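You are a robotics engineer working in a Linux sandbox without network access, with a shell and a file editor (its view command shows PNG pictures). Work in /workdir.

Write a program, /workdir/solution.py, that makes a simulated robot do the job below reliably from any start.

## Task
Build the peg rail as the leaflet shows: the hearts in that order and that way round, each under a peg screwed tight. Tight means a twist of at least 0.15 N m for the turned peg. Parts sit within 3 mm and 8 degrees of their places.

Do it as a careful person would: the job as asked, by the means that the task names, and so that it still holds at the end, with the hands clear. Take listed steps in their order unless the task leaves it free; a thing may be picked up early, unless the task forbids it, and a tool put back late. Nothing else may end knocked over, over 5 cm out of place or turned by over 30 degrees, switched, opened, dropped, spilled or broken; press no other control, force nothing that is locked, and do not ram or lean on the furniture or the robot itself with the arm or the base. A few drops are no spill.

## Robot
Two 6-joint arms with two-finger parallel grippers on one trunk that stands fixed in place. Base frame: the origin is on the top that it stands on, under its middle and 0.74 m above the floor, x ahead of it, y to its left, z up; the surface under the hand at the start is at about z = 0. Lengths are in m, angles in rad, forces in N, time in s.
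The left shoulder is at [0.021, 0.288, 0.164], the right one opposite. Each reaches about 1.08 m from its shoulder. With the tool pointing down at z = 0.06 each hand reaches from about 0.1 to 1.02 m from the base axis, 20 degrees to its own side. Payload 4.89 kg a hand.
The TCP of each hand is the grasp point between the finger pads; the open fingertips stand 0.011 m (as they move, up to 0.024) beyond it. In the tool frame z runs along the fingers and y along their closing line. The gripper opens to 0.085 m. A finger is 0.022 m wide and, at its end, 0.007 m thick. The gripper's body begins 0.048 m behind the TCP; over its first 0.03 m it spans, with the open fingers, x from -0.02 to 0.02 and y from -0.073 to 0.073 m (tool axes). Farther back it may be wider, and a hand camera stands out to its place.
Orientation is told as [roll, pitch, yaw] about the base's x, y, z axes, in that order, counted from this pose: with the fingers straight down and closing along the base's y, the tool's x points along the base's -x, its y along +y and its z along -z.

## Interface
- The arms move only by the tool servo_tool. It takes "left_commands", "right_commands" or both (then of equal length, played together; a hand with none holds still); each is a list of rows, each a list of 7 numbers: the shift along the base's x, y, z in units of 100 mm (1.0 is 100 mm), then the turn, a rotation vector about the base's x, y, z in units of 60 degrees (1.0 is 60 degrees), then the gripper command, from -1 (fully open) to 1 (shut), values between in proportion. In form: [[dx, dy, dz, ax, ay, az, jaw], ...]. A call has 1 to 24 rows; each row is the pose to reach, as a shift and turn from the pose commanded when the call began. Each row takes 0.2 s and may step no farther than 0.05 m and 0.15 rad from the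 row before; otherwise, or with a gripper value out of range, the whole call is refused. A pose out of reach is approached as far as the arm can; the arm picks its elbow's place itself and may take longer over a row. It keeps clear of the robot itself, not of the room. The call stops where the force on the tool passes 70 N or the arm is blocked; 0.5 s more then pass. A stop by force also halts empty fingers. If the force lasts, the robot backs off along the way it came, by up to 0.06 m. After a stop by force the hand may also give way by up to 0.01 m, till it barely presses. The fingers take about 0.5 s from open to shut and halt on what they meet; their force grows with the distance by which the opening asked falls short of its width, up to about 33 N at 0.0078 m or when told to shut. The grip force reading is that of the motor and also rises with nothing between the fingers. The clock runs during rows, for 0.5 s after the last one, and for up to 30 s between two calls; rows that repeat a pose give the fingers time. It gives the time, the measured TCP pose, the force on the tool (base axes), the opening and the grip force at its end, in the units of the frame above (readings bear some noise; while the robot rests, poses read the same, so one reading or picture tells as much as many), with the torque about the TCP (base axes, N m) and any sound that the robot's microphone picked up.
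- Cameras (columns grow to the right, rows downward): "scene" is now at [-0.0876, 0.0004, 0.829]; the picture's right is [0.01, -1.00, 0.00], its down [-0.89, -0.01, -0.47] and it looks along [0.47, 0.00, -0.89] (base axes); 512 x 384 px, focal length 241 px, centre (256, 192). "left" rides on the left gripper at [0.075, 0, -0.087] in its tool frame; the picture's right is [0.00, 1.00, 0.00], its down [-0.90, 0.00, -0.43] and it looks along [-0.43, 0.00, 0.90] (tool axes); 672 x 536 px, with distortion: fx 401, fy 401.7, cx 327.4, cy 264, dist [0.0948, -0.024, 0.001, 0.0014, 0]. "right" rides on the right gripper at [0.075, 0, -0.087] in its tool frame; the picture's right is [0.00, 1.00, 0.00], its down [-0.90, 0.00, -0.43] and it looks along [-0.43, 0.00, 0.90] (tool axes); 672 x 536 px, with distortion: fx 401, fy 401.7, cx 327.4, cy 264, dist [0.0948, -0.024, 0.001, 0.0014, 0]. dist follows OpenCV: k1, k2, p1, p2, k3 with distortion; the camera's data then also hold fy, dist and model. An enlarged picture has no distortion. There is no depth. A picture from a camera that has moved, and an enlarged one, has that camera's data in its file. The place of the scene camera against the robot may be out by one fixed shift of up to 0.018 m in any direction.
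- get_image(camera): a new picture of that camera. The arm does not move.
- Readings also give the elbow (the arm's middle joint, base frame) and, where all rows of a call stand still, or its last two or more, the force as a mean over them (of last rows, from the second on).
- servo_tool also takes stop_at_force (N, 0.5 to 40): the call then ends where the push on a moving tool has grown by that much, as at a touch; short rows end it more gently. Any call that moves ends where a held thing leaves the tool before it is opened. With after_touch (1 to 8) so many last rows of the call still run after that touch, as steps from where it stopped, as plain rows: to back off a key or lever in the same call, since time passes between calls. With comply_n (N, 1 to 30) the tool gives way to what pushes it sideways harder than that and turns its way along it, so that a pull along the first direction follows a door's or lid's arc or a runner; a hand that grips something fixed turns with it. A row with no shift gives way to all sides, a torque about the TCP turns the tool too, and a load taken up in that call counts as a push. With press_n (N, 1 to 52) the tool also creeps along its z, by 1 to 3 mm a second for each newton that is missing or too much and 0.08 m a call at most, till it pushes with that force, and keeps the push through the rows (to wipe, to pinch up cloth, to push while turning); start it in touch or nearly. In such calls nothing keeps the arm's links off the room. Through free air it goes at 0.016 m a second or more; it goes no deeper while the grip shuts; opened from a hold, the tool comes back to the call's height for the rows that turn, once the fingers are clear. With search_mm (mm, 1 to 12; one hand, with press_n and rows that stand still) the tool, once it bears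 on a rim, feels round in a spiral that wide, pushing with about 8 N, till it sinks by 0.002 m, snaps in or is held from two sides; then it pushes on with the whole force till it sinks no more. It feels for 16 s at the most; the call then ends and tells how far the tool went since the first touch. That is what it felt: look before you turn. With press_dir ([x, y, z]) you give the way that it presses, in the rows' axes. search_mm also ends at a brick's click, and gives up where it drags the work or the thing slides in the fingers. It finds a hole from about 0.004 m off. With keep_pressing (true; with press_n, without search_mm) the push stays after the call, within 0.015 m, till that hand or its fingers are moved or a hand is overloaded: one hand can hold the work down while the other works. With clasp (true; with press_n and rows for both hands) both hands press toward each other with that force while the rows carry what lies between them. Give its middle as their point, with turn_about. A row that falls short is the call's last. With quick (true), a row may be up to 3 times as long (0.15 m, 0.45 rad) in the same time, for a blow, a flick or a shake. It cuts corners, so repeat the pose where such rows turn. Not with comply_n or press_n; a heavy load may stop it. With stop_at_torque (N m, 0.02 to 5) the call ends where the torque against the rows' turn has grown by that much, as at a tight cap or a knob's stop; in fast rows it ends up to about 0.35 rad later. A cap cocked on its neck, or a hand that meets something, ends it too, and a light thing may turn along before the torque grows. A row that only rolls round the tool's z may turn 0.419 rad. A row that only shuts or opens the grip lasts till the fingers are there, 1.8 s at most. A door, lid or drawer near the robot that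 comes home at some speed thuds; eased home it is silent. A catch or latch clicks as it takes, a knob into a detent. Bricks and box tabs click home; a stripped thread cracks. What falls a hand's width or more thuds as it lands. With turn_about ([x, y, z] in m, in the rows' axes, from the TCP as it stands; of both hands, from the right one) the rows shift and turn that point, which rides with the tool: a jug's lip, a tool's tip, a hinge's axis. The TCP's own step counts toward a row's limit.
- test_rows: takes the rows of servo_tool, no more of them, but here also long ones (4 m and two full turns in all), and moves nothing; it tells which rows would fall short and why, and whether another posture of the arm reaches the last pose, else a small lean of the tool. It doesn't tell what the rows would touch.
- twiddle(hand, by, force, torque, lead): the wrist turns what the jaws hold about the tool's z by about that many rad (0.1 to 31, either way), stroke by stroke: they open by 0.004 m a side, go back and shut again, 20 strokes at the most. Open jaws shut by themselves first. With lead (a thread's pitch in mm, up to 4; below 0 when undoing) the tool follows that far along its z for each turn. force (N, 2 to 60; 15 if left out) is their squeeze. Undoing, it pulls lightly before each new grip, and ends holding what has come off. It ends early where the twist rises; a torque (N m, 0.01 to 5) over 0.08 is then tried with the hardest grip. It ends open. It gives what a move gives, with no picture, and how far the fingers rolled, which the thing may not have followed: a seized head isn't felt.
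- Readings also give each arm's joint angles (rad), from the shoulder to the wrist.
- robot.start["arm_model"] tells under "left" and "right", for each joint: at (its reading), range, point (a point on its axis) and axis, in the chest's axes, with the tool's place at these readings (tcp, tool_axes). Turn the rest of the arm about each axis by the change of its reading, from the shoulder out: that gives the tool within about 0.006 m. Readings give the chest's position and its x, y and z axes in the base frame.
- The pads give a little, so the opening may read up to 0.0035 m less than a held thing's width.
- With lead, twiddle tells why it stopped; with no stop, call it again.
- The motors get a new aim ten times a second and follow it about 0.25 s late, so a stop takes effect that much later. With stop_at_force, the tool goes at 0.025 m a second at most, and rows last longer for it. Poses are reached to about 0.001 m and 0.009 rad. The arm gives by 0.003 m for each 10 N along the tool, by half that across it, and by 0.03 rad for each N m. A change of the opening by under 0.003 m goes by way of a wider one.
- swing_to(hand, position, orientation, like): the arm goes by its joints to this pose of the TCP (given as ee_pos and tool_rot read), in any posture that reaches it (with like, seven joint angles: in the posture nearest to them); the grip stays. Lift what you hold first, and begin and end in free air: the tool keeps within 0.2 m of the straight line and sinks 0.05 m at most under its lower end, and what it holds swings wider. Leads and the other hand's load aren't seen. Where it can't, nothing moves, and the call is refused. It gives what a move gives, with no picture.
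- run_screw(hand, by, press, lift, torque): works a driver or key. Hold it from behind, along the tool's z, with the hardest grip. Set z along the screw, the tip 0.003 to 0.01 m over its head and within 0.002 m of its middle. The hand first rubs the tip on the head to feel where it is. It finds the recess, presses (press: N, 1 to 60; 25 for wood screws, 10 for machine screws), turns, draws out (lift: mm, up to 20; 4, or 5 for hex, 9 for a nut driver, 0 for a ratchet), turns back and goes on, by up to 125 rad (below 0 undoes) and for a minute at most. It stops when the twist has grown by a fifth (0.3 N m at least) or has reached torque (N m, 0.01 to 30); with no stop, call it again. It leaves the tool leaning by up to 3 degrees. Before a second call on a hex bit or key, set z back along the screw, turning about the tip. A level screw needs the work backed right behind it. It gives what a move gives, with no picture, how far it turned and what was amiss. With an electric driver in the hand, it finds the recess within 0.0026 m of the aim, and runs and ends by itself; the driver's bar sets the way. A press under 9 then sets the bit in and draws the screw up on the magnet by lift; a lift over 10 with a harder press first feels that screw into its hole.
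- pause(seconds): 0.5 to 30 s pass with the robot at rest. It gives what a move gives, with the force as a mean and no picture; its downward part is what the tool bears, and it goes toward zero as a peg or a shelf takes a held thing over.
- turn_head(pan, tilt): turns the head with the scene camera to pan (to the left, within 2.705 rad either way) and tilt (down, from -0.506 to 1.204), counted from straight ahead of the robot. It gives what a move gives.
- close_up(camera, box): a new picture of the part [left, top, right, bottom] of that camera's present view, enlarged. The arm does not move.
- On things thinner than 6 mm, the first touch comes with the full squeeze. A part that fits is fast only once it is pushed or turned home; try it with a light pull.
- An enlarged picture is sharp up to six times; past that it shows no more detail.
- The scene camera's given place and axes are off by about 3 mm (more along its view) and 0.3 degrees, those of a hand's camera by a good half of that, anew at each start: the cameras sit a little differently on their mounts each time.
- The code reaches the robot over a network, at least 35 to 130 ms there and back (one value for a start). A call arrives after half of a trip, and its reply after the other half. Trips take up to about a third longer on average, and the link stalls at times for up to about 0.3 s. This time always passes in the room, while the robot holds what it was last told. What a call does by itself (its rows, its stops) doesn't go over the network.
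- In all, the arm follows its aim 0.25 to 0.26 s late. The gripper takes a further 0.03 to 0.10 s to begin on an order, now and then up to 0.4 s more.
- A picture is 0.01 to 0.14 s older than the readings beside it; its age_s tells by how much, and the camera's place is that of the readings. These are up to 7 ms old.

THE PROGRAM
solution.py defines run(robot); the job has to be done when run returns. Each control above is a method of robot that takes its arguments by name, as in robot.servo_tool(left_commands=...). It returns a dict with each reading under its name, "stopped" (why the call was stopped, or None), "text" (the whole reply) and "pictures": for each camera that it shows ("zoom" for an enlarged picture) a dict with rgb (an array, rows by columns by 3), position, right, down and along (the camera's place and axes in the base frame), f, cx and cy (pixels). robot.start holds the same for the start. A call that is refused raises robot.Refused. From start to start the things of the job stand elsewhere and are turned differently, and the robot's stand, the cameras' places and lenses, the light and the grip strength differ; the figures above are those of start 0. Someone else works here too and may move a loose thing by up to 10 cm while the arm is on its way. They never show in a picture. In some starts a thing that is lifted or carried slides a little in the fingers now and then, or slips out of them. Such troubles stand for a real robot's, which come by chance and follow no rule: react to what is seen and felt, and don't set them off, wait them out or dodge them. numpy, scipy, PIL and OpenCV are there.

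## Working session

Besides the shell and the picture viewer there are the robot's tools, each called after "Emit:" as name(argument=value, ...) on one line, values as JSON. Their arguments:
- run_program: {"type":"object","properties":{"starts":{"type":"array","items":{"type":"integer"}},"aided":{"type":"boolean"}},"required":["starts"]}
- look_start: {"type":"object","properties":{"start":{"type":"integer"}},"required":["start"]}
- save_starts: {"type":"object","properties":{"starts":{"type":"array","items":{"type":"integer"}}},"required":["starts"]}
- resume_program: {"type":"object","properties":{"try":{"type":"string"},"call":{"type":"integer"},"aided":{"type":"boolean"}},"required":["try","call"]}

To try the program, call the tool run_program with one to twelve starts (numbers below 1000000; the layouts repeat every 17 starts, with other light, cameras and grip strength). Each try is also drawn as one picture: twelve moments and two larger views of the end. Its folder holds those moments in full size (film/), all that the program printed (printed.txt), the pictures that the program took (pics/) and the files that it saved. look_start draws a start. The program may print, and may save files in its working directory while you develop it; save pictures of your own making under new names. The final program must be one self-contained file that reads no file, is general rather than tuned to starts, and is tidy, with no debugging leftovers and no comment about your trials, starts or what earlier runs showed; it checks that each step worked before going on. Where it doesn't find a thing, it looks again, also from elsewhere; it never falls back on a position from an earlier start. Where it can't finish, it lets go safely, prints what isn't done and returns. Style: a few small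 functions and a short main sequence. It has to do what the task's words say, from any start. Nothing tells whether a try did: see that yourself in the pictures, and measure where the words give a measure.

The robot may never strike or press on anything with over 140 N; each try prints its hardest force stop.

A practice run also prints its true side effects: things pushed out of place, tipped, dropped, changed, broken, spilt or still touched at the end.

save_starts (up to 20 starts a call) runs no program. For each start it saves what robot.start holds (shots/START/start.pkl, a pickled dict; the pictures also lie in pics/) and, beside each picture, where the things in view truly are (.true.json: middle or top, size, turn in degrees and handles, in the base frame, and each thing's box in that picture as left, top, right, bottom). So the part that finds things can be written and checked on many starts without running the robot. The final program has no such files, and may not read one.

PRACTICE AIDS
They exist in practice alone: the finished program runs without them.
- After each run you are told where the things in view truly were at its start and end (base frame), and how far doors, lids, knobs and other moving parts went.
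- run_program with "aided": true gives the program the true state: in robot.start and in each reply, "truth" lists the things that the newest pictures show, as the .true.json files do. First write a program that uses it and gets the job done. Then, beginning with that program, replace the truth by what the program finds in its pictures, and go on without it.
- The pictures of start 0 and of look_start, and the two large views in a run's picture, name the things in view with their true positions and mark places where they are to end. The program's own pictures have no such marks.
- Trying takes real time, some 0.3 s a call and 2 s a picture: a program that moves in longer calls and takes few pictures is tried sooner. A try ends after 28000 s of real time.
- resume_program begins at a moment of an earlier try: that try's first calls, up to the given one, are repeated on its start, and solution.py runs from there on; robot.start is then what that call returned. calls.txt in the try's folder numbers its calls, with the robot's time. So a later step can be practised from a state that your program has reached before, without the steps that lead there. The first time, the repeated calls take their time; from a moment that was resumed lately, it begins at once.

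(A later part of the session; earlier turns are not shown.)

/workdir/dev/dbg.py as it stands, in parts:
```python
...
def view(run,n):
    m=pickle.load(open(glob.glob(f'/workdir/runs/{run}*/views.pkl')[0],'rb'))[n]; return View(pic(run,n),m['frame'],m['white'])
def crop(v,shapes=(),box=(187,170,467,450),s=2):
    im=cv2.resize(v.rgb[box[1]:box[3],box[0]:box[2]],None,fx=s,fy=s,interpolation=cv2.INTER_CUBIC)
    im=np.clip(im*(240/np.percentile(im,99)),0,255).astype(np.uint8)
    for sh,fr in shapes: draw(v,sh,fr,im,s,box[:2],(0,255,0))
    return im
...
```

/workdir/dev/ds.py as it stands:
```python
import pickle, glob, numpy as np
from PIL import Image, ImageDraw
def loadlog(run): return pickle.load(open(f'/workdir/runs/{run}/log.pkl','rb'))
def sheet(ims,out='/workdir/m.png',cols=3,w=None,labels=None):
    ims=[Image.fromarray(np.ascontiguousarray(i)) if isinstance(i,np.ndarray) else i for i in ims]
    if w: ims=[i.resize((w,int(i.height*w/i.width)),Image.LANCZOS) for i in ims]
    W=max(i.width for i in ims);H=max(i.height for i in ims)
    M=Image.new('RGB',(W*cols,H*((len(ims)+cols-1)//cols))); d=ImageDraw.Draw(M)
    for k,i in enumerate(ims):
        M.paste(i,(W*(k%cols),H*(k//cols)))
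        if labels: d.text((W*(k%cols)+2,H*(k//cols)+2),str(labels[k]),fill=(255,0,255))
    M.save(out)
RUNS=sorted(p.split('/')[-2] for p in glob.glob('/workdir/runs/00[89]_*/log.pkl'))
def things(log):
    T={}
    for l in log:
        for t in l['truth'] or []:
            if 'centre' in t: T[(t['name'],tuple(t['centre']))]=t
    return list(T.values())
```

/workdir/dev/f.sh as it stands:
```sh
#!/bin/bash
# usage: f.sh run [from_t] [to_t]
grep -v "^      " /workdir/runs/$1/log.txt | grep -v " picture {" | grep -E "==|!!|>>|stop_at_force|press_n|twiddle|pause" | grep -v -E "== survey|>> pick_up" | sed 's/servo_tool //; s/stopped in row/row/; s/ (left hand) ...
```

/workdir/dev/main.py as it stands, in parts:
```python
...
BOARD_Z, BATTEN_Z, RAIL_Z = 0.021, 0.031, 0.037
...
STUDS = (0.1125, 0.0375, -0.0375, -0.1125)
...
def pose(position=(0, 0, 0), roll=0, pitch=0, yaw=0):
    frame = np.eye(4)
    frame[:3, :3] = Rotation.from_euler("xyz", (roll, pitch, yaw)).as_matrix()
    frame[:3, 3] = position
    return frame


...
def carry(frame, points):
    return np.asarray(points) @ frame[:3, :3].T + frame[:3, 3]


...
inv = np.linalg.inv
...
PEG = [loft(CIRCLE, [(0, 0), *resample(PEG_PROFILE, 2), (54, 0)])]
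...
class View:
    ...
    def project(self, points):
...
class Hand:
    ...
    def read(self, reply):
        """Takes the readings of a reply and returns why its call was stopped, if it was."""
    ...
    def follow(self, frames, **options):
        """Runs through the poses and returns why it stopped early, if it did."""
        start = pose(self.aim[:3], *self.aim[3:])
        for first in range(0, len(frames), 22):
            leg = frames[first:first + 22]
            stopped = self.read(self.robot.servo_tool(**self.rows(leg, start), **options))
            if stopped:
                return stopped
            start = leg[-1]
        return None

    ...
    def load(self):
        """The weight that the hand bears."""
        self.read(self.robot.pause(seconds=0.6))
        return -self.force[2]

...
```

Emit:
run_program(starts=[23,24,25,26,27,28,29,30], aided=true)

```text
start 23: the program ran to its end; ended at 678 s after 349 calls; force stops 0; side effects: none; picture: runs/017_start23/film.png
truly, at the start (base frame, m): red rail heart middle [0.324, -0.252, 0.026], turned -152.0 degrees; teal rail heart middle [0.424, 0.19, 0.026], turned -154.0 degrees; yellow rail heart middle [0.421, -0.301, 0.026], turned 68.0 degrees; purple rail heart middle [0.408, 0.088, 0.026], turned 124.0 degrees; turned peg middle [0.236, 0.31, 0.048], turned 146.0 degrees; turned peg middle [0.461, 0.002, 0.048], turned 69.0 degrees; turned peg middle [0.392, -0.089, 0.048], turned 177.0 degrees; turned peg middle [0.238, -0.095, 0.048], turned 23.0 degrees; peg rail leaflet middle [0.597, 0.035, 0.133], turned -90.0 degrees; thread spool middle [0.66, -0.515, 0.022], turned 90.0 degrees; rail jig board middle [0.35, 0.035, 0.016], turned -90.0 degrees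; tea towel middle [0.357, -0.45, 0.021], its own corners [[0.47, -0.361, 0.014], [0.467, -0.447, 0.01], [0.261, -0.543, 0.001], [0.388, -0.409, 0.046]], 21% lying open; white rail middle [0.31, 0.035, 0.038], turned -90.0 degrees
truly, at the end (base frame, m): red rail heart middle [0.31, 0.148, 0.042], turned -90.0 degrees; teal rail heart middle [0.31, 0.073, 0.042], turned -90.0 degrees; yellow rail heart middle [0.31, -0.002, 0.042], turned -90.0 degrees; purple rail heart middle [0.309, -0.077, 0.042], turned -91.0 degrees; turned peg middle [0.236, 0.31, 0.048], turned 146.0 degrees; turned peg middle [0.461, 0.002, 0.048], turned 69.0 degrees; turned peg middle [0.31, 0.073, 0.081], turned -71.0 degrees; turned peg middle [0.31, 0.148, 0.081], turned -104.0 degrees; art brush middle [0.633, 0.584, 0.126], turned -152.0 degrees; art brush middle [0.643, 0.576, 0.125], turned -155.0 degrees; art brush middle [0.632, 0.602, 0.126], turned 159.0 degrees; art brush middle [0.639, 0.611, 0.126], turned 128.0 degrees
['red:2', 'teal:2', 'yellow:2', 'purple:2', 'peg:2', 'peg:FAIL@676 the peg part does not sit in its place']
t 675.5 pictures 70 tests 41 cpu 61

start 24: the program ran to its end; ended at 1082 s after 498 calls; force stops 0; side effects: none; picture: runs/017_start24/film.png
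truly, at the start (base frame, m): red rail heart middle [0.253, -0.172, 0.026], turned 73.0 degrees; teal rail heart middle [0.401, 0.038, 0.026], turned 124.0 degrees; yellow rail heart middle [0.403, 0.196, 0.026], turned 90.0 degrees; purple rail heart middle [0.333, 0.41, 0.026], turned -138.0 degrees; turned peg middle [0.389, 0.3, 0.048], turned 174.0 degrees; turned peg middle [0.375, -0.21, 0.048], turned 42.0 degrees; turned peg middle [0.338, -0.071, 0.048], turned 94.0 degrees; peg rail leaflet middle [0.597, 0.135, 0.133], turned -90.0 degrees; tea towel middle [0.357, -0.35, 0.021], its own corners [[0.47, -0.261, 0.014], [0.467, -0.347, 0.01], [0.261, -0.443, 0.001], [0.388, -0.309, 0.046]], 21% lying open
truly, at the end (base frame, m): red rail heart middle [0.253, -0.172, 0.026], turned 73.0 degrees; teal rail heart middle [0.31, 0.173, 0.042], turned -90.0 degrees; yellow rail heart middle [0.31, 0.098, 0.042], turned -90.0 degrees; purple rail heart middle [0.31, 0.023, 0.042], turned -90.0 degrees; turned peg middle [0.364, 0.316, 0.034], turned -134.0 degrees; turned peg middle [0.31, 0.173, 0.081], turned -146.0 degrees; turned peg middle [0.31, 0.248, 0.081], turned -87.0 degrees; turned peg middle [0.484, -0.059, 0.035], turned 97.0 degrees
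['red:FAIL@193 the right hand was stopped: stopped in row 21 (right hand): the arm was blocked; the commanded pose is now the measured one', 'teal:2', 'yellow:2', 'purple:2', 'peg:2', 'peg:3', 'peg:FAIL@1081 the peg part is no longer where it was']
t 1081.4 pictures 86 tests 88 cpu 196

start 25: the program ran to its end; ended at 1481 s after 569 calls; force stops 0; side effects: none; picture: runs/017_start25/film.png
truly, at the start (base frame, m): red rail heart middle [0.393, -0.229, 0.026], turned 25.0 degrees; teal rail heart middle [0.416, 0.109, 0.026], turned -162.0 degrees; yellow rail heart middle [0.225, -0.144, 0.026], turned 175.0 degrees; purple rail heart middle [0.446, 0.375, 0.026], turned 176.0 degrees; turned peg middle [0.365, 0.248, 0.048], turned 120.0 degrees; turned peg middle [0.43, 0.211, 0.048], turned -79.0 degrees; turned peg middle [0.392, -0.056, 0.048], turned -60.0 degrees; turned peg middle [0.217, -0.063, 0.048], turned 80.0 degrees; peg rail leaflet middle [0.597, 0.035, 0.133], turned -90.0 degrees; thread spool middle [0.66, -0.515, 0.022], turned 90.0 degrees; rail jig board middle [0.35, 0.035, 0.016], turned -90.0 degrees; white rail middle [0.31, 0.035, 0.038], turned -90.0 degrees; tea towel middle [0.357, -0.45, 0.021], its own corners [[0.47, -0.361, 0.014], [0.467, -0.447, 0.01], [0.261, -0.543, 0.001], [0.388, -0.409, 0.046]], 21% lying open; art brush middle [0.633, 0.584, 0.126], turned -152.0 degrees; blue sock middle [0.349, 0.495, 0.004], its own corners (two of the hem, then the upper outer ends) [[0.208, 0.532, 0.005], [0.341, 0.429, 0.005], [0.501, 0.502, 0.006], [0.474, 0.552, 0.007]], the middle of its top edge [0.321, 0.5, 0.001], 100% lying open; art brush middle [0.632, 0.602, 0.126], turned 159.0 degrees
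truly, at the end (base frame, m): red rail heart middle [0.374, 0.095, 0.032], turned -126.0 degrees; teal rail heart middle [0.31, 0.072, 0.042], turned -90.0 degrees; yellow rail heart middle [0.31, -0.003, 0.042], turned -90.0 degrees; purple rail heart middle [0.31, -0.077, 0.042], turned 90.0 degrees; turned peg middle [0.365, 0.248, 0.048], turned 120.0 degrees; turned peg middle [0.311, 0.126, 0.05], turned 90.0 degrees; turned peg middle [0.31, 0.147, 0.081], turned 113.0 degrees; turned peg middle [0.172, 0.0, 0.013], turned 24.0 degrees; art brush middle [0.633, 0.584, 0.126], turned -152.0 degrees; art brush middle [0.632, 0.602, 0.126], turned 159.0 degrees
['red:FAIL@314 the teal part has to be moved first', 'teal:2', 'yellow:2', 'purple:3', 'peg:2', 'peg:FAIL@1481 the peg part is no longer where it was']
t 1481.4 pictures 105 tests 84 cpu 451

start 26: the program ran to its end; ended at 1330 s after 644 calls; force stops 0; side effects: none; picture: runs/017_start26/film.png
truly, at the start (base frame, m): red rail heart middle [0.414, -0.16, 0.026], turned 144.0 degrees; teal rail heart middle [0.441, 0.068, 0.026], turned 176.0 degrees; yellow rail heart middle [0.318, -0.129, 0.026], turned -63.0 degrees; purple rail heart middle [0.295, 0.343, 0.026], turned 32.0 degrees; turned peg middle [0.377, 0.24, 0.048], turned 68.0 degrees; turned peg middle [0.442, 0.153, 0.048], turned -177.0 degrees; turned peg middle [0.253, -0.065, 0.048], turned -116.0 degrees; turned peg middle [0.297, -0.192, 0.048], turned 68.0 degrees; peg rail leaflet middle [0.597, 0.135, 0.133], turned -90.0 degrees; thread spool middle [0.66, -0.415, 0.022], turned 90.0 degrees; rail jig board middle [0.35, 0.135, 0.016], turned -90.0 degrees; white rail middle [0.31,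 0.135, 0.038], turned -90.0 degrees; tea towel middle [0.357, -0.35, 0.021], its own corners [[0.47, -0.261, 0.014], [0.467, -0.347, 0.01], [0.261, -0.443, 0.001], [0.388, -0.309, 0.046]], 21% lying open
truly, at the end (base frame, m): red rail heart middle [0.31, 0.247, 0.042], turned -91.0 degrees; teal rail heart middle [0.309, 0.172, 0.042], turned -90.0 degrees; yellow rail heart middle [0.309, 0.097, 0.042], turned -90.0 degrees; purple rail heart middle [0.286, 0.04, 0.042], turned 58.0 degrees; turned peg middle [0.31, 0.097, 0.081], turned 85.0 degrees; turned peg middle [0.31, 0.247, 0.081], turned 74.0 degrees; turned peg middle [0.31, 0.172, 0.081], turned 89.0 degrees; turned peg middle [0.438, 0.14, 0.034], turned 35.0 degrees
['red:2', 'teal:3', 'yellow:3', 'purple:FAIL@753 the purple part was not found', 'peg:3', 'peg:2', 'peg:2', 'peg:FAIL@1330 no grasp on the peg part is clear and in reach']
t 1330.2 pictures 125 tests 91 cpu 228

start 27: the program ran to its end; ended at 1319 s after 523 calls; force stops 0; side effects: none; picture: runs/017_start27/film.png
truly, at the start (base frame, m): red rail heart middle [0.419, -0.161, 0.026], turned -49.0 degrees; teal rail heart middle [0.45, 0.037, 0.026], turned -6.0 degrees; purple rail heart middle [0.342, 0.158, 0.026], turned 58.0 degrees; turned peg middle [0.354, 0.241, 0.048], turned -49.0 degrees; turned peg middle [0.236, 0.141, 0.048], turned 140.0 degrees; turned peg middle [0.443, -0.088, 0.048], turned 163.0 degrees; turned peg middle [0.362, -0.382, 0.048], turned -134.0 degrees; peg rail leaflet middle [0.597, -0.065, 0.133], turned -90.0 degrees; thread spool middle [0.66, -0.615, 0.022], turned 90.0 degrees; tea towel middle [0.357, -0.55, 0.021], its own corners [[0.47,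 -0.461, 0.014], [0.467, -0.547, 0.01], [0.261, -0.643, 0.001], [0.388, -0.509, 0.046]], 21% lying open; rail jig board middle [0.35, -0.065, 0.016], turned -90.0 degrees; white rail middle [0.31, -0.065, 0.038], turned -90.0 degrees
truly, at the end (base frame, m): red rail heart middle [0.31, 0.048, 0.042], turned -90.0 degrees; teal rail heart middle [0.31, -0.028, 0.042], turned -93.0 degrees; yellow rail heart middle [0.31, -0.102, 0.042], turned -90.0 degrees; purple rail heart middle [0.259, -0.054, 0.036], turned -2.0 degrees; turned peg middle [0.311, -0.028, 0.081], turned 144.0 degrees; turned peg middle [0.289, 0.027, 0.064], turned -135.0 degrees; turned peg middle [0.311, 0.047, 0.081], turned 76.0 degrees; turned peg middle [0.31, -0.137, 0.054], turned 16.0 degrees; art brush middle [0.633, 0.484, 0.126], turned -152.0 degrees; art brush middle [0.643, 0.476, 0.125], turned -155.0 degrees; art brush middle [0.632, 0.502, 0.126], turned 159.0 degrees
['red:2', 'teal:2', 'yellow:2', 'purple:FAIL@448 no grasp on the purple part is clear and in reach', 'peg:2', 'peg:2', 'peg:FAIL@1319 the peg part is no longer where it was']
t 1319.4 pictures 99 tests 90 cpu 443

start 28: the program ran to its end; ended at 1097 s after 573 calls; force stops 0; side effects: none; picture: runs/017_start28/film.png
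truly, at the start (base frame, m): red rail heart middle [0.223, 0.103, 0.026], turned 60.0 degrees; teal rail heart middle [0.346, 0.389, 0.026], turned 1.0 degrees; yellow rail heart middle [0.419, 0.1, 0.026], turned -172.0 degrees; purple rail heart middle [0.266, 0.383, 0.026], turned -52.0 degrees; turned peg middle [0.415, 0.194, 0.048], turned -107.0 degrees; turned peg middle [0.229, 0.178, 0.048], turned -52.0 degrees; turned peg middle [0.438, -0.199, 0.048], turned -148.0 degrees; turned peg middle [0.317, -0.078, 0.048], turned 31.0 degrees; peg rail leaflet middle [0.597, 0.135, 0.133], turned -90.0 degrees; tea towel middle [0.357, -0.35, 0.021], its own corners [[0.47, -0.261, 0.014], [0.467, -0.347, 0.01], [0.261, -0.443, 0.001], [0.388, -0.309, 0.046]], 21% lying open; thread spool middle [0.66, -0.415, 0.022], turned 90.0 degrees; rail jig board middle [0.35, 0.135, 0.016], turned -90.0 degrees; white rail middle [0.31, 0.135, 0.038], turned -90.0 degrees
truly, at the end (base frame, m): red rail heart middle [0.252, 0.193, 0.032], turned -47.0 degrees; teal rail heart middle [0.31, 0.172, 0.042], turned -91.0 degrees; yellow rail heart middle [0.309, 0.097, 0.042], turned -90.0 degrees; purple rail heart middle [0.309, 0.022, 0.042], turned -90.0 degrees; turned peg middle [0.31, 0.097, 0.081], turned 97.0 degrees; turned peg middle [0.31, 0.172, 0.081], turned -86.0 degrees; turned peg middle [0.307, -0.118, 0.034], turned -178.0 degrees; turned peg middle [0.31, 0.247, 0.081], turned 143.0 degrees
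['red:FAIL@201 no grasp on the red part is clear and in reach', 'teal:3', 'yellow:2', 'purple:3', 'peg:2', 'peg:2', 'peg:2', 'peg:FAIL@1097 the peg part is no longer where it was']
t 1096.7 pictures 104 tests 77 cpu 94

start 29: the program ran to its end; ended at 172 s after 79 calls; force stops 0; side effects: none; picture: runs/017_start29/film.png
truly, at the start (base frame, m): red rail heart middle [0.228, 0.084, 0.026], turned -1.0 degrees; teal rail heart middle [0.315, 0.283, 0.026], turned 177.0 degrees; yellow rail heart middle [0.233, -0.028, 0.026], turned 3.0 degrees; purple rail heart middle [0.416, 0.073, 0.026], turned -164.0 degrees; turned peg middle [0.432, 0.163, 0.048], turned 91.0 degrees; turned peg middle [0.244, 0.229, 0.048], turned -114.0 degrees; turned peg middle [0.351, -0.158, 0.048], turned 146.0 degrees; turned peg middle [0.24, -0.089, 0.048], turned 156.0 degrees; art brush middle [0.633, 0.584, 0.126], turned -152.0 degrees; art brush middle [0.632, 0.602, 0.126], turned 159.0 degrees; peg rail leaflet middle [0.597, 0.035, 0.133], turned -90.0 degrees; tall glass middle [0.652, 0.594, 0.075], turned 110.0 degrees; blue sock middle [0.349, 0.495, 0.004], its own corners (two of the hem, then the upper outer ends) [[0.208, 0.532, 0.005], [0.341, 0.429, 0.005], [0.501, 0.502, 0.006], [0.474, 0.552, 0.007]], the middle of its top edge [0.321, 0.5, 0.001], 100% lying open; tea towel middle [0.357, -0.45, 0.021], its own corners [[0.47, -0.361, 0.014], [0.467, -0.447, 0.01], [0.261, -0.543, 0.001], [0.388, -0.409, 0.046]], 21% lying open
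truly, at the end (base frame, m): red rail heart middle [0.304, 0.165, 0.051], turned -117.0 degrees; teal rail heart middle [0.315, 0.283, 0.026], turned 177.0 degrees; yellow rail heart middle [0.233, -0.028, 0.026], turned 3.0 degrees; purple rail heart middle [0.416, 0.073, 0.026], turned -164.0 degrees; turned peg middle [0.432, 0.163, 0.048], turned 91.0 degrees; turned peg middle [0.244, 0.229, 0.048], turned -114.0 degrees; turned peg middle [0.351, -0.158, 0.048], turned 146.0 degrees; turned peg middle [0.24, -0.089, 0.048], turned 156.0 degrees; art brush middle [0.633, 0.584, 0.126], turned -152.0 degrees; art brush middle [0.632, 0.602, 0.126], turned 159.0 degrees
['red:FAIL@146 the left hand fell short', 'teal:FAIL@153 the left hand fell short', 'yellow:FAIL@159 the left hand fell short', 'purple:FAIL@166 the left hand fell short', 'peg:FAIL@172 the left hand fell short']
t 171.9 pictures 16 tests 10 cpu 9

start 30: the program ran to its end; ended at 709 s after 385 calls; force stops 0; side effects: none; picture: runs/017_start30/film.png
truly, at the start (base frame, m): red rail heart middle [0.391, -0.301, 0.026], turned 35.0 degrees; teal rail heart middle [0.439, 0.062, 0.026], turned -62.0 degrees; yellow rail heart middle [0.444, -0.071, 0.026], turned -116.0 degrees; purple rail heart middle [0.228, 0.315, 0.026], turned -126.0 degrees; turned peg middle [0.368, 0.356, 0.048], turned 154.0 degrees; turned peg middle [0.417, 0.168, 0.048], turned -31.0 degrees; turned peg middle [0.252, -0.21, 0.048], turned 74.0 degrees; turned peg middle [0.458, -0.268, 0.048], turned -169.0 degrees; peg rail leaflet middle [0.597, 0.035, 0.133], turned -90.0 degrees; thread spool middle [0.66, -0.515, 0.022], turned 90.0 degrees; rail jig board middle [0.35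, 0.035, 0.016], turned -90.0 degrees; white rail middle [0.31, 0.035, 0.038], turned -90.0 degrees; tea towel middle [0.357, -0.45, 0.021], its own corners [[0.471, -0.361, 0.014], [0.468, -0.447, 0.01], [0.261, -0.543, 0.001], [0.388, -0.409, 0.046]], 21% lying open
truly, at the end (base frame, m): red rail heart middle [0.31, 0.147, 0.042], turned -90.0 degrees; teal rail heart middle [0.31, 0.072, 0.042], turned -89.0 degrees; yellow rail heart middle [0.31, -0.003, 0.042], turned -90.0 degrees; purple rail heart middle [0.31, -0.078, 0.042], turned -90.0 degrees; turned peg middle [0.368, 0.356, 0.048], turned 154.0 degrees; turned peg middle [0.31, 0.147, 0.081], turned -109.0 degrees; turned peg middle [0.31, 0.072, 0.081], turned -150.0 degrees; turned peg middle [0.458, -0.268, 0.048], turned -169.0 degrees; art brush middle [0.632, 0.584, 0.126], turned -152.0 degrees; art brush middle [0.643, 0.577, 0.125], turned -155.0 degrees; art brush middle [0.632, 0.602, 0.126], turned 159.0 degrees; art brush middle [0.639, 0.611, 0.126], turned 128.0 degrees
['red:2', 'teal:3', 'yellow:2', 'purple:2', 'peg:2', 'peg:FAIL@707 the peg part does not sit in its place']
t 706.8 pictures 74 tests 51 cpu 63
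```

```bash
cd /workdir; g() { grep -v "^      " runs/$1/log.txt | grep -v " picture {" | sed 's/servo_tool //; s/  */ /g' | cut -c1-190 | awk -F'[][]' -v a=$2 -v b=$3 '$2+0>=a && $2+0<=b'; }; g 017_start24 82 135 | head -24; echo; g 017_start29 122 150 | head -24
```

```text
[ 82.5] #36 right 15 [ 274.2 -184.1 239.8] [ -0.29 -0.29 -58.21] F [0.7, 0.1, 0.1] w 0.0551 stopped in row 13 (right hand): the arm was blocked (forearm on something outside); the co 
[ 82.5] !! pick_up the right hand was stopped: stopped in row 13 (right hand): the arm was blocked (forearm on something outside); the commanded pose is now the measured one
[ 82.5] !! set_heart the right hand was stopped: stopped in row 13 (right hand): the arm was blocked (forearm on something outside); the commanded pose is now the measured one
[ 85.9] #37 right 14 [ 512. -244.7 480. ] [ 0.23 -0.11 0.11] F [-0.2, -0.1, 0.2] w 0.0551 
[ 85.9] >> set_heart
[ 89.5] #39 left 13 [326.5 315.7 349.7] [ 0. -0.11 0.17] F [-0.1, -0.5, 0.1] w 0.0853 
[ 93.0] #41 left 13 [510.1 516.5 480.1] [ 0. -0.11 0.17] F [0.3, -0.2, 0.4] w 0.0853 
[ 97.7] #43 right 13 [323.6 -44.6 350.6] [0.11 0. 0.11] F [0.3, 0.0, 0.8] w 0.0551 
[ 101.3] #45 right 13 [ 512.3 -244.2 480.9] [0.11 0. 0.11] F [0.9, 0.2, 0.3] w 0.0551 
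[ 101.3] == survey 
[ 101.3] == choose_grasp right red 0.0443 at [ 248.32 -175.74 44.66 0. 0. -63.25] held [ -0.95 5.78 -23.65 0. 0. 136. ] tests 6 (0.1s)
[ 101.3] >> pick_up
[ 104.2] #47 right 1 [ 512.2 -244.1 481. ] [0.11 0. 0.11] F [0.19, -0.5, 0.1] w 0.0551 
[ 107.5] #48 right 15 [ 272.9 -184.1 237.6] [ -0.4 -0.11 -57.7 ] F [-0.8, 0.1, -0.6] w 0.0551 stopped in row 13 (right hand): the arm was blocked (forearm on something outside); the co 
[ 107.5] !! pick_up the right hand was stopped: stopped in row 13 (right hand): the arm was blocked (forearm on something outside); the commanded pose is now the measured one
[ 107.5] !! set_heart the right hand was stopped: stopped in row 13 (right hand): the arm was blocked (forearm on something outside); the commanded pose is now the measured one
[ 110.9] #49 right 14 [ 510.8 -243.1 478.3] [0. 0. 0.] F [-0.8, -0.3, 0.5] w 0.0551 
[ 110.9] >> set_heart
[ 114.3] #51 left 13 [325. 314.9 350.7] [ 0. -0.11 0.17] F [-0.9, 0.5, -0.7] w 0.0853 
[ 117.8] #53 left 13 [508.1 514.7 481. ] [ 0. -0.11 0.17] F [0.4, -0.3, -0.2] w 0.0853 
[ 122.7] #55 right 13 [325.4 -44.4 350.4] [0. 0. 0.] F [-0.3, 0.3, 0.1] w 0.0551 
[ 126.2] #57 right 13 [ 511. -245.7 480.4] [0. 0. 0.] F [0.5, -0.5, 0.0] w 0.0551 
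[ 126.2] == survey 
[ 126.2] == choose_grasp right red 0.0443 at [ 248.12 -175.41 44.66 0. 0. -63.27] held [ -0.95 5.78 -23.65 0. 0. 136. ] tests 9 (0.1s)

[ 122.5] #55 left 13 [512.3 413. 479. ] [ 0. 0.23 -0.4 ] F [0.2, 0.7, -0.2] w 0.0854 
[ 127.3] #57 right 13 [ 322.6 -144.7 350.5] [ 0. 0.23 -0.29] F [0.2, 0.4, -0.1] w 0.0853 
[ 130.6] #59 right 13 [ 506.8 -346.4 479.7] [ 0. 0.23 -0.29] F [0.3, -1.1, -0.7] w 0.0853 
[ 130.6] == survey 
[ 130.6] == choose_grasp left red 0.0516 at [313.59 160.64 59.45 0. 0. -20.77] held [ -8.7 -0. -22.45 0. 0. -90. ] tests 6 (0.1s)
[ 130.6] >> pick_up
[ 134.3] #61 left 1 [512.2 413. 478.9] [ 0. 0.23 -0.4 ] F [-0.2, -0.09, -0.18] w 0.0633 
[ 138.1] #62 left 16 [313.8 163.9 228.6] [ 0.17 0.17 -20.57] F [0.0, -0.1, 0.1] w 0.0633 
[ 139.8] #63 left 6 [311.4 161.3 129.3] [ 0. -0.17 -20.97] F [-0.3, -0.5, 0.1] w 0.0633 
[ 139.8] == seen red [ 305.54 162.56 46.4 25.65 -24.45 -117.54] change [-1.86 -2.13 9.4 ] agree 0.91
[ 143.2] #65 left 13 [298. 199.7 114.2] [-25.32 -22.17 -16.62] F [-0.5, -1.0, -0.6] w 0.0633 
[ 143.9] #66 left 4 {'stop_at_force': 5} [298. 199.7 114.2] [-25.32 -22.17 -16.62] F [1.1, 0.7, 0.2] w 0.0633 
[ 143.9] !! pick_up the left hand fell short
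[ 143.9] !! set_heart the left hand fell short
[ 145.9] #67 left 7 [286.4 227.2 245.9] [-24.12 -21.31 -16.73] F [0.0, 0.2, 0.0] w 0.0633 
[ 145.9] >> set_heart
[ 149.5] #69 left 15 [314.9 242.6 394.6] [ 1.09 1.09 -0.11] F [-0.5, 0.2, -1.0] w 0.0633 
[ 149.5] !! survey the left hand fell short
[ 149.5] !! set_heart the left hand fell short
```

```bash
cd /workdir/dev; cat > arm.py <<'EOF'
from dbg import *
from scipy.optimize import least_squares
st=pickle.load(open('/workdir/shots/7/start.pkl','rb'))
def model(side): return st['arm_model'][side]
def fk(side,q):
    m=model(side); J=m['joints'] if 'joints' in m else m
    T=np.eye(4); pts=[]
    for j,a in zip(J,q):
        p=np.array(j['point']); pts.append(carry(T,p))
        R=np.eye(4); R[:3,:3]=Rotation.from_rotvec(np.array(j['axis'])*(a-j['at'])).as_matrix(); R[:3,3]=p-R[:3,:3]@p
        T=T@R
    return T,np.array(pts)+st['chest position']
def ik(side,frame):
    m=model(side); q0=np.array([j['at'] for j in m['joints']])
    h0=pose(st[side+'_ee_pos'],*st[side+'_tool_rot']); c=pose(st['chest position'])
    def res(q):
        h=c@fk(side,q)[0]@inv(c)@h0
        return np.r_[h[:3,3]-frame[:3,3],0.2*Rotation.from_matrix(h[:3,:3]@frame[:3,:3].T).as_rotvec()]
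    r=least_squares(res,q0); return r.x,fk(side,r.x)[1],np.linalg.norm(r.fun)
if __name__=='__main__':
    print(st['arm_model']['right']); print(st['right_elbow'])
    for p in [(0.274,-0.184,0.24),(0.325,-0.045,0.35),(0.24,0.035,0.35),(0.51,-0.245,0.48),(0.31,0.0225,0.175),(0.31,0.135,0.32),(0.25,0.015,0.32),(0.325,-0.225,0.35)]:
        q,P,e=ik('right',pose(p)); print(p,q,'elbow',P[2]*1e3,round(e,4))
EOF
python3 arm.py
```

```text
{'at': [0.27192, 0.10716, 0.0, 1.49487, 1.60204, 1.5708, 0.27192], 'range': [[-2.96706, 2.96706], [-1.65806, 1.95477], [0.0, 0.0], [0.03491, 2.86234], [-1.15192, 4.76475], [-2.96706, 2.96706], [-3.05433, 3.05433]], 'point': [[0.06, -0.42, 0.0], [0.0229, -0.2871, 0.0], [0.0229, -0.2871, 0.0], [0.1019, -0.4011, 0.4226], [0.4793, -0.2959, 0.4104], [0.4452, -0.1735, 0.4104], [0.5415, -0.1467, 0.3104]], 'axis': [[0.0, 0.0, 1.0], [-0.2685, 0.9633, 0.0], [0.0, 0.0, 0.0], [-0.2685, 0.9633, 0.0], [0.2685, -0.9633, 0.0], [-0.9633, -0.2685, 0.0], [0.0, 0.0, -1.0]], 'slides': [False, False, False, False, False, False, False], 'tcp': [0.5415, -0.1467, 0.1683], 'tool_axes': [[-1.0, 0.0, 0.0], [0.0, 1.0, 0.0], [0.0, 0.0, -1.0]]}
[0.1014, -0.3978, 0.5852]Traceback (most recent call last):
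  File "/workdir/dev/arm.py", line 23, in <module>
    q,P,e=ik('right',pose(p)); print(p,q,'elbow',P[2]*1e3,round(e,4))
          ~~^^^^^^^^^^^^^^^^^
  File "/workdir/dev/arm.py", line 14, in ik
    m=model(side); q0=np.array([j['at'] for j in m['joints']])
                                                 ~^^^^^^^^^^
KeyError: 'joints'
```

```bash
cd /workdir; ls runs/017_start24/film | head -3; python3 -c "
from PIL import Image
a=Image.open('runs/017_start24/film/'+sorted(__import__('os').listdir('runs/017_start24/film'))[2]); print(a.size); a.save('m.png')"
```

```text
00_0s.png
01_35s.png
02_76s.png
(640, 400)
```

View /workdir/m.png

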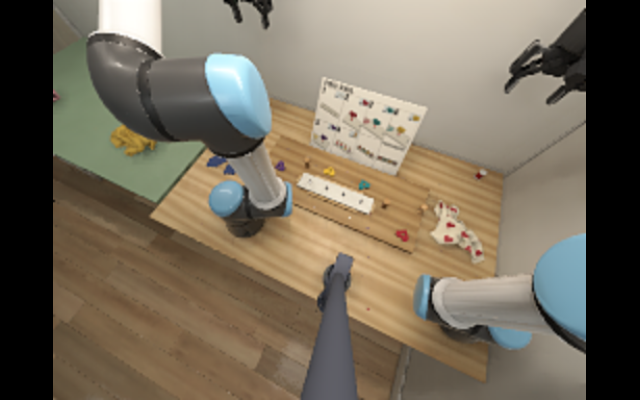

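```bash
cd /workdir/dev; cat > arm.py <<'EOF'
from dbg import *
from scipy.optimize import least_squares
st=pickle.load(open('/workdir/shots/7/start.pkl','rb'))
def fk(side,q):
    m=st['arm_model'][side]
    T=np.eye(4); pts=[]
    for p,ax,at,a in zip(m['point'],m['axis'],m['at'],q):
        p=np.array(p); pts.append(carry(T,p))
        R=np.eye(4); R[:3,:3]=Rotation.from_rotvec(np.array(ax)*(a-at)).as_matrix(); R[:3,3]=p-R[:3,:3]@p
        T=T@R
    return T,np.array(pts)+st['chest position']
def ik(side,frame):
    m=st['arm_model'][side]; q0=np.array(m['at'])
    h0=pose(st[side+'_ee_pos'],*st[side+'_tool_rot']); c=pose(st['chest position'])
    def res(q):
        h=c@fk(side,q)[0]@inv(c)@h0
        return np.r_[h[:3,3]-frame[:3,3],0.2*Rotation.from_matrix(h[:3,:3]@frame[:3,:3].T).as_rotvec(),q[2]]
    r=least_squares(res,q0); return r.x,fk(side,r.x)[1],np.linalg.norm(r.fun)
if __name__=='__main__':
    print({k:st['arm_model']['left'][k] for k in ('at','point')})
    for p in [(0.274,-0.184,0.24),(0.325,-0.045,0.35),(0.24,0.035,0.35),(0.51,-0.245,0.48),(0.31,0.0225,0.175),(0.31,0.135,0.32),(0.25,0.015,0.32),(0.325,-0.225,0.35),(0.25,-0.175,0.045),(0.25,-0.175,0.13)]:
        q,P,e=ik('right',pose(p)); print(p,q,'elbow',P[3]*1e3,round(e,4))
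    for s in range(17):
        t=pickle.load(open(f'/workdir/shots/{s}/start.pkl','rb'))
        tr=json.load(open(glob.glob(f'/workdir/shots/{s}/pics/*scene*.true.json')[0]))
        tr=tr if isinstance(tr,list) else tr.get('things',tr)
        r=[x for x in tr if 'white rail' in str(x)][0]
        print(s,np.array(t['chest position']),t['arm_model']['right']['point'][0],r.get('middle'),np.array(t['right_elbow']),np.array(t['left_elbow']), t['head pan, tilt'])
EOF
python3 arm.py
```

```text
{'at': [-0.21153, -0.09146, 0.0, 1.67604, 1.58458, 1.5708, -0.21153], 'point': [[0.06, 0.42, 0.0], [0.089, 0.2851, 0.0], [0.089, 0.2851, 0.0], [0.0235, 0.405, 0.4233], [0.4067, 0.4873, 0.4179], [0.4334, 0.3631, 0.4179], [0.5312, 0.3841, 0.3179]]}
(0.274, -0.184, 0.24) [ 0.4  -0.49  0.    2.2   1.72  1.57  0.4 ] elbow [-125.69 -490.97  539.74] 0.0
(0.325, -0.045, 0.35) [ 0.66 -0.12  0.    1.68  1.55  1.57  0.66] elbow [  14.12 -446.84  585.76] 0.0
(0.24, 0.035, 0.35) [ 0.92 -0.05  0.    1.61  1.56  1.57  0.92] elbow [  41.54 -432.77  588.5 ] 0.0
(0.51, -0.245, 0.48) [ 0.09 -0.01  0.    1.24  1.22  1.57  0.09] elbow [  54.69 -413.5   589.01] 0.0
(0.31, 0.0225, 0.175) [0.79 0.09 0.   1.93 2.02 1.57 0.79] elbow [  81.29 -388.76  587.41] 0.0
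(0.31, 0.135, 0.32) [0.93 0.24 0.   1.37 1.61 1.57 0.93] elbow [ 115.88 -334.33  576.61] 0.0
(0.25, 0.015, 0.32) [ 0.87 -0.08 -0.    1.72  1.64  1.57  0.87] elbow [  31.73 -442.99  587.53] 0.0
(0.325, -0.225, 0.35) [ 0.21 -0.46  0.    1.91  1.45  1.57  0.21] elbow [-125.71 -453.39  544.91] 0.0
(0.25, -0.175, 0.045) [ 0.46 -0.19 -0.    2.61  2.42  1.57  0.46] elbow [ -13.9  -449.25  581.59] 0.0
(0.25, -0.175, 0.13) [ 0.46 -0.4   0.    2.46  2.06  1.57  0.46] elbow [ -92.67 -488.67  554.73] 0.0
0 [-0.   -0.    0.16] [0.06, -0.42, 0.0] None [ 0.09 -0.42  0.59] [0.11 0.39 0.58] [0.005, 1.087]
1 [ 0.   -0.    0.16] [0.06, -0.42, 0.0] None [ 0.08 -0.41  0.59] [0.08 0.42 0.59] [-0.122, 1.077]
2 [-0.   -0.    0.16] [0.06, -0.42, 0.0] None [ 0.03 -0.42  0.59] [0.12 0.39 0.59] [0.038, 1.073]
3 [-0.   -0.    0.16] [0.06, -0.42, 0.0] None [ 0.06 -0.41  0.59] [0.18 0.36 0.57] [-0.152, 1.093]
4 [-0.   -0.    0.16] [0.06, -0.42, 0.0] None [-0.01 -0.39  0.59] [0.15 0.38 0.58] [-0.059, 1.056]Traceback (most recent call last):
  File "/workdir/dev/arm.py", line 27, in <module>
    r=[x for x in tr if 'white rail' in str(x)][0]
      ~~~~~~~~~~~~~~~~~~~~~~~~~~~~~~~~~~~~~~~~~^^^
IndexError: list index out of range
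```

```bash
cd /workdir/dev; python3 - <<'EOF'
from dbg import *
V=pickle.load(open('/workdir/runs/017_start25/views.pkl','rb'))
n=sorted(V)[20]; print(n, str(V[n]['truth'])[:700])
EOF
for s in 24 25 26 27 28; do echo "-- $s"; grep -E "!! (DROP|set_heart|screw_peg|set_down)" /workdir/runs/017_start$s/log.txt | grep -v "stopped: dropped" | sed 's/  */ /g; s/!! screw_peg//; s/!! set_heart//; s/the //g; s/ part//; s/is no longer where it was/GONE/; s/sits askew between fingers/ASKEW/; s/is clear and in reach//; s/!! DROP \([a-z]*\).*/DROP \1/' | tr '\n' ';' | cut -c1-900; echo; done
```

```text
107 [{'name': 'red rail heart', 'centre': [0.358, 0.093, 0.037], 'size': [0.052, 0.044, 0.01], 'yaw': -129.0, 'tilt': 24, 'foot_top_z': [0.019, 0.055]}, {'name': 'teal rail heart', 'centre': [0.429, 0.014, 0.026], 'size': [0.052, 0.044, 0.01], 'yaw': -90.0, 'tilt': 0, 'foot_top_z': [0.021, 0.031]}, {'name': 'yellow rail heart', 'centre': [0.225, -0.144, 0.026], 'size': [0.052, 0.044, 0.01], 'yaw': 175.0, 'tilt': 0, 'foot_top_z': [0.021, 0.031]}, {'name': 'purple rail heart', 'centre': [0.446, 0.375, 0.026], 'size': [0.052, 0.044, 0.01], 'yaw': 176.0, 'tilt': 0, 'foot_top_z': [0.021, 0.031]}, {'name': 'turned peg', 'centre': [0.365, 0.248, 0.048], 'size': [0.027, 0.027, 0.054], 'yaw': 120.0, 'til
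-- 24
[ 82.5]  right hand was stopped: stopped in row 13 (right hand): arm was blocked (forearm on something outside); commanded pose is now measured one;[ 107.5]  right hand was stopped: stopped in row 13 (right hand): arm was blocked (forearm on something outside); commanded pose is now measured one;[ 132.0]  right hand was stopped: stopped in row 13 (right hand): arm was blocked (forearm on something outside); commanded pose is now measured one;[ 158.4]  right hand was stopped: stopped in row 21 (right hand): arm was blocked (forearm on something outside); commanded pose is now measured one;[ 187.0]  right hand was stopped: stopped in row 21 (right hand): arm was blocked; commanded pose is now measured one;[ 239.3] DROP teal;[ 334.0] DROP yellow;[ 446.2] DROP purple;[ 543.8] DROP peg;[ 685.8] DROP peg;[ 744.7]  peg ASKEW;[ 886.9]  peg GONE;[ 939.5]  peg ASKEW;[ 945.7] DROP peg;[ 993.9]  peg

-- 25
[ 99.2] DROP red;[ 141.4]  teal has to be moved first;[ 191.2]  teal has to be moved first;[ 241.8]  teal has to be moved first;[ 297.0]  teal has to be moved first;[ 349.9] DROP teal;[ 454.1] DROP yellow;[ 556.3] DROP purple;[ 596.4]  purple has to be moved first;[ 710.0] DROP peg;[ 986.4] DROP peg;[1112.0]  peg GONE;[1234.9]  peg GONE;[1356.5]  peg GONE;[1474.6]  peg GONE;

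-- 26
[ 93.1] DROP red;[ 186.3]  fingers did not close on teal;[ 222.6] DROP teal;[ 314.0] DROP yellow;[ 385.9]  yellow heart did not go down on its stud;[ 387.5] !! set_down there is no free spot on board;[ 485.4] DROP purple;[ 558.0]  purple was not found;[ 622.7]  purple was not found;[ 688.2]  purple was not found;[ 753.4]  purple was not found;[ 785.0] DROP peg;[ 850.3]  peg's thread did not take;[ 969.0] DROP peg;[1081.5] DROP peg;[1204.8]  no grasp on peg ;[1235.9]  no grasp on peg ;[1268.2]  no grasp on peg ;[1299.1]  no grasp on peg ;[1330.2]  no grasp on peg ;

-- 27
[ 90.8] DROP red;[ 188.1] DROP teal;[ 282.2] DROP yellow;[ 375.1] DROP purple;[ 398.3]  no grasp on purple ;[ 414.7]  no grasp on purple ;[ 430.9]  no grasp on purple ;[ 447.6]  no grasp on purple ;[ 484.2] DROP peg;[ 599.2] DROP peg;[ 875.0] DROP peg;[ 993.5]  no grasp on peg ;[1146.6]  peg GONE;[1177.9]  peg GONE;[1313.8]  peg GONE;

-- 28
[ 96.2] DROP red;[ 137.5]  peg has to be moved first;[ 168.9]  no grasp on red ;[ 185.0]  no grasp on red ;[ 201.3]  no grasp on red ;[ 232.2]  fingers did not close on teal;[ 274.0] DROP teal;[ 369.1] DROP yellow;[ 465.4] DROP purple;[ 538.0]  purple heart did not go down on its stud;[ 539.6] !! set_down there is no free spot on board;[ 630.4] DROP peg;[ 737.7] DROP peg;[ 846.3] DROP peg;[ 961.3] DROP peg;[ 996.7]  peg GONE;[1024.2]  peg GONE;[1052.2]  peg GONE;[1086.2]  peg GONE;
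```

```bash
cd /workdir/dev; cat > drops.py <<'EOF'
from dbg import *
import re
def views_of(run): return pickle.load(open(f'/workdir/runs/{run}/views.pkl','rb'))
def parts_truth(t): return [x for x in (t or []) if 'heart' in x['name'] or x['name']=='turned peg']
def nm(x): return 'peg' if x['name']=='turned peg' else x['name'].split()[0]
def rail_of(run):
    for l in open(f'/workdir/runs/{run}/log.txt'):
        m=re.search(r'rail \[([-\d. ]+)\]',l)
        if m: c=np.array(m[1].split(),float); return pose(c[:3]/1e3,*np.radians(c[3:]))
    s=int(run.split('start')[1])%17
    for v in views_of(run).values():
        for x in v['truth'] or []:
            if x['name']=='white rail': return pose((*x['centre'][:2],RAIL_Z))
def odd(x):
    if nm(x)=='peg': return x['tilt']>3 
    return min(x['tilt'],180-x['tilt'])>2 or abs(x['centre'][2]-0.026)>0.002
def cases(prefix):
    out=[]
    for d in sorted(glob.glob(f'/workdir/runs/{prefix}*')):
        run=d.split('/')[-1]; V=views_of(run); rail=rail_of(run); seen=[]
        for n in sorted(V):
            if V[n]['hand'][2,3]<0.34: continue
            for x in parts_truth(V[n]['truth']):
                c=np.array(x['centre']); l=carry(inv(rail),c)
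                if nm(x)!='peg' and abs(l[0])<0.002 and abs(c[2]-0.042)<0.002 and np.abs(np.array(STUDS)-l[1]).min()<0.002: continue
                if odd(x):
                    for s in seen:
                        if s['name']==nm(x) and np.linalg.norm(s['c']-c)<0.002: s['views'].append(n); break
                    else: seen.append(dict(run=run,name=nm(x),c=c,x=x,views=[n],rail=rail))
        out+=seen
    return out
if __name__=='__main__':
    CS=cases(sys.argv[1]); ims=[];lab=[]
    for i,s in enumerate(CS):
        best=None
        for n in s['views'][:4]:
            v=view(s['run'],n); p=v.project(s['c']); d=np.linalg.norm(p-(336,200))
            if best is None or d<best[0]: best=(d,v,p,n)
        d,v,p,n=best; u,w=np.clip(p,(50,50),(622,486)).astype(int)
        ims.append(crop(v,box=(u-50,w-50,u+50,w+50),s=2)); lab.append(f"{i} t{s['x']['tilt']}")
        print(i,s['run'][-2:],s['name'],(carry(inv(s['rail']),s['c'])[:2]*1e3).round(),s['c'][2],s['x']['tilt'],n,end=' | ')
    sheet(ims,cols=7,labels=lab)
EOF
python3 drops.py 017_
```

```text
0 24 peg [  27. -235.] 0.034 87 310 | 1 24 peg [ 54. 181.] 0.034 87 373 | 2 24 peg [ 173. -195.] 0.035 91 458 | 3 25 red [48. 58.] 0.037 24 51 | 4 25 peg [-138.  -34.] 0.013 87 369 | 5 25 red [50. 58.] 0.037 23 426 | 6 25 red [64. 60.] 0.032 14 456 | 7 25 peg [ 1. 91.] 0.05 87 456 | 8 26 yellow [  3. -38.] 0.049 8 175 | 9 26 purple [-15. -85.] 0.053 90 262 | 10 26 purple [-23. -95.] 0.042 180 611 | 11 26 peg [128.   5.] 0.034 87 611 | 12 27 purple [-5.  4.] 0.051 21 234 | 13 27 purple [-51.  12.] 0.036 23 389 | 14 27 peg [  0. -72.] 0.054 100 435 | 15 28 red [-55.  58.] 0.033 27 76 | 16 28 purple [   1. -113.] 0.048 12 255 | 17 28 red [-57.  59.] 0.032 25 488 | 18 28 peg [  -2. -252.] 0.034 87 533 | 19 29 red [ -6. 130.]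 0.051 35 54 | 
```

View /workdir/m.png

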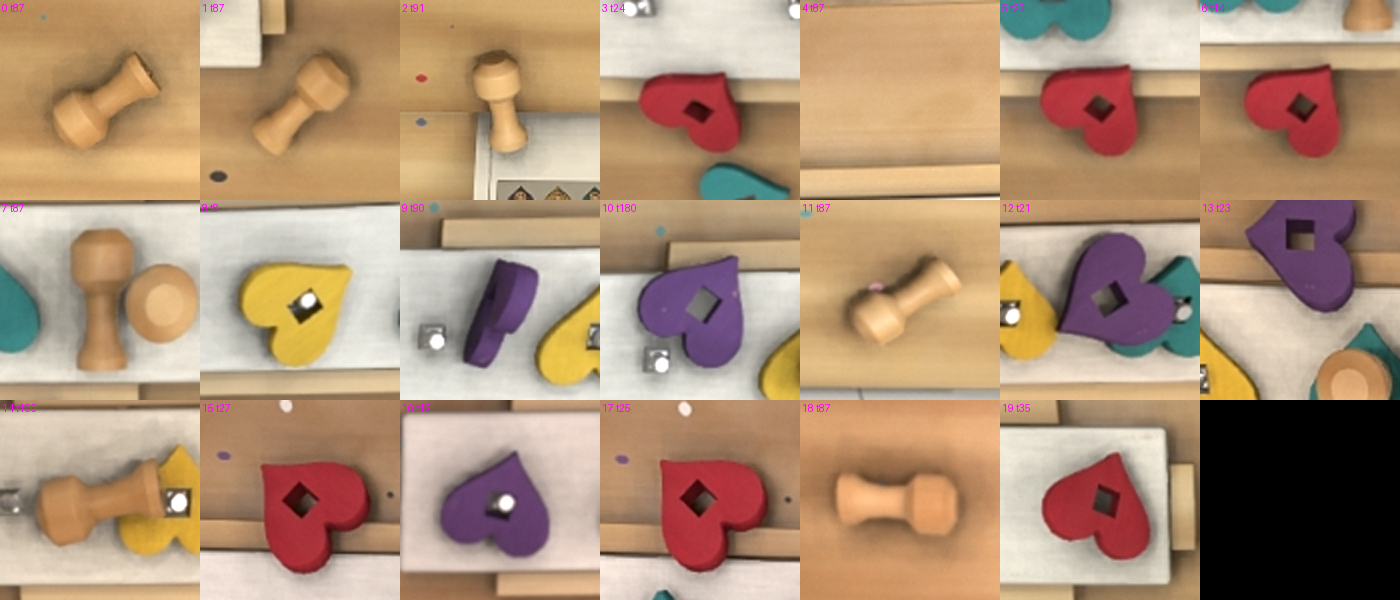

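```bash
cd /workdir/dev; cat > t_x.py <<'EOF'
from drops import *
ims=[];lab=[]
for run in ('017_start24','017_start25','017_start27','017_start28'):
    L=open(f'/workdir/runs/{run}/log.txt').read().split('\n'); k=0
    for i,l in enumerate(L):
        if '== survey' in l: si=i
        if '== choose_grasp' in l: cg=l
        if ' picture {' in l: n=int(l.split('#')[1].split()[0])
        if '!! pick_up the peg part is no longer' in l and k<2:
            k+=1
            a=[np.array(x.split(),float) for x in re.findall(r'\[([-\d. ]+)\]',cg)]
            P=lambda c:pose(c[:3]/1e3,*np.radians(c[3:]))
            f=P(a[1])@P(a[2]); v=view(run,n)
            T=[x for x in parts_truth(views_of(run)[n]['truth']) if nm(x)=='peg']
            print(run,n,'est mid',carry(f,(0,0,0.027))*1e3,C(f)[3:],'hand',a[1][3:],[(x['centre'],x['tilt']) for x in T][:3])
            u,w=np.clip(v.project(carry(f,(0,0,0.027))),(120,120),(552,416)).astype(int)
            ims.append(crop(v,[(PEG,f)],box=(u-120,w-120,u+120,w+120),s=1)); lab.append(run[-2:]+f' {n}')
sheet(ims,cols=4,labels=lab)
EOF
python3 t_x.py; cd ..; dev/f.sh 017_start26 370 392; dev/f.sh 017_start24 700 760
```

```text
017_start24 421 est mid [349.56 325.06  48.01] [0. 0. 0.] hand [  0.   0. -30.] [([0.364, 0.316, 0.034], 87), ([0.31, 0.173, 0.081], 0), ([0.31, 0.248, 0.081], 0)]
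017_start24 464 est mid [352.17 326.87  29.38] [ 5.3  -4.92  0.3 ] hand [  4.94   5.28 -89.24] [([0.364, 0.316, 0.034], 87), ([0.31, 0.173, 0.081], 0), ([0.31, 0.248, 0.081], 0)]
017_start25 474 est mid [167.85  17.98  21.44] [-4.35  0.2   0.36] hand [-3.67  2.35 30.29] [([0.365, 0.248, 0.048], 0), ([0.311, 0.126, 0.05], 87), ([0.31, 0.147, 0.081], 0)]
017_start25 505 est mid [168.09  18.74  24.51] [-4.37 -0.2  -1.3 ] hand [-4.37 -0.2  -1.3 ] [([0.365, 0.248, 0.048], 0), ([0.311, 0.126, 0.05], 87), ([0.31, 0.147, 0.081], 0)]
017_start27 473 est mid [ 308.78 -127.     64.01] [0.   0.   2.38] hand [  0.     0.   -57.62] [([0.311, -0.028, 0.081], 0), ([0.289, 0.027, 0.064], 0), ([0.311, 0.047, 0.081], 0)]
017_start27 489 est mid [ 308.82 -127.16   64.01] [0.   0.   2.25] hand [  0.     0.   122.25] [([0.311, -0.028, 0.081], 0), ([0.289, 0.027, 0.064], 0), ([0.311, 0.047, 0.081], 0)]
017_start28 524 est mid [304.07 -99.58  48.01] [ 0.    0.   -0.04] hand [  0.     0.   -60.04] [([0.31, 0.097, 0.081], 0), ([0.31, 0.172, 0.081], 0), ([0.307, -0.118, 0.034], 87)]
017_start28 539 est mid [304.17 -99.56  48.01] [ 0.    0.   -0.12] hand [ 0.    0.   29.88] [([0.31, 0.097, 0.081], 0), ([0.31, 0.172, 0.081], 0), ([0.307, -0.118, 0.034], 87)]
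[ 383.4] #195 left 8 {'press_n': 5, 'press_dir': [0, 0, -1], 'search_mm': 3} [313.4 94.7 60.2] [-1.72 -4.07 45.09] F [-0.03, 0.09, 4.46] w 0.0445 
[ 384.8] #196 pause left {'seconds': 0.6} [313.4 94.7 60.2] [-1.72 -4.07 45.09] F [1.86, -0.13, 5.56] w 0.0445 
[ 385.9] !! set_heart the yellow heart did not go down on its stud
[ 385.9] >> set_down
[ 387.5] == held [ -2.04 5.8 -16.23 -4.37 -2.05 -137.15] change [ 0.12 -0.02 -0.13] [-0.09 -0.07 -0.15] agree 0.72
[ 387.5] !! set_down there is no free spot on the board
[ 391.1] #200 left 6 {'saf': 5} [311.8 96.2 71.3] [-1.72 -4.07 47.1 ] F [-0.4, 0.1, 0.4] w 0.0439 row 3: TOUCH
[ 708.8] == choose_grasp left peg 0.027 at [237.66 452.36 77.06 -0. 15. 0.62] held [ 11.21 0. -55.04 0. -15. 0. ] tests 64 (0.3s)
[ 735.4] == seen peg [234.76 453.2 21. 0. 0. 0.57] change [-0.62 -0.26 0. ] agree 0.63
[ 740.0] #358 left 4 {'saf': 5} [237.2 452.6 75.8] [ 0.11 15.01 0.69] F [0.0, 0.4, 0.1] w 0.045 
[ 743.4] >> start_thread
[ 744.7] #361 pause left {'seconds': 0.6} [236.4 452.5 173.7] [ 0.11 14.9 0.69] F [0.04, -0.07, -0.09] w 0.0266 
[ 744.7] !! lower_onto_stud the peg part sits askew between the fingers
[ 744.7] !! start_thread the peg part sits askew between the fingers
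[ 744.7] !! screw_peg the peg part sits askew between the fingers
[ 744.7] >> set_down
[ 744.7] == held [ 12.09 0.2 -54.17 0.04 -15.01 0.23] change [ 0.35 -0.33 -0.58] [ 0.13 -0.12 0.36] agree 0.58
[ 754.7] #366 left 18 {'saf': 5} [399.6 -1.9 76. ] [-0.17 15.3 90.18] F [0.2, -0.2, 0.9] w 0.0266 row 13: TOUCH
```

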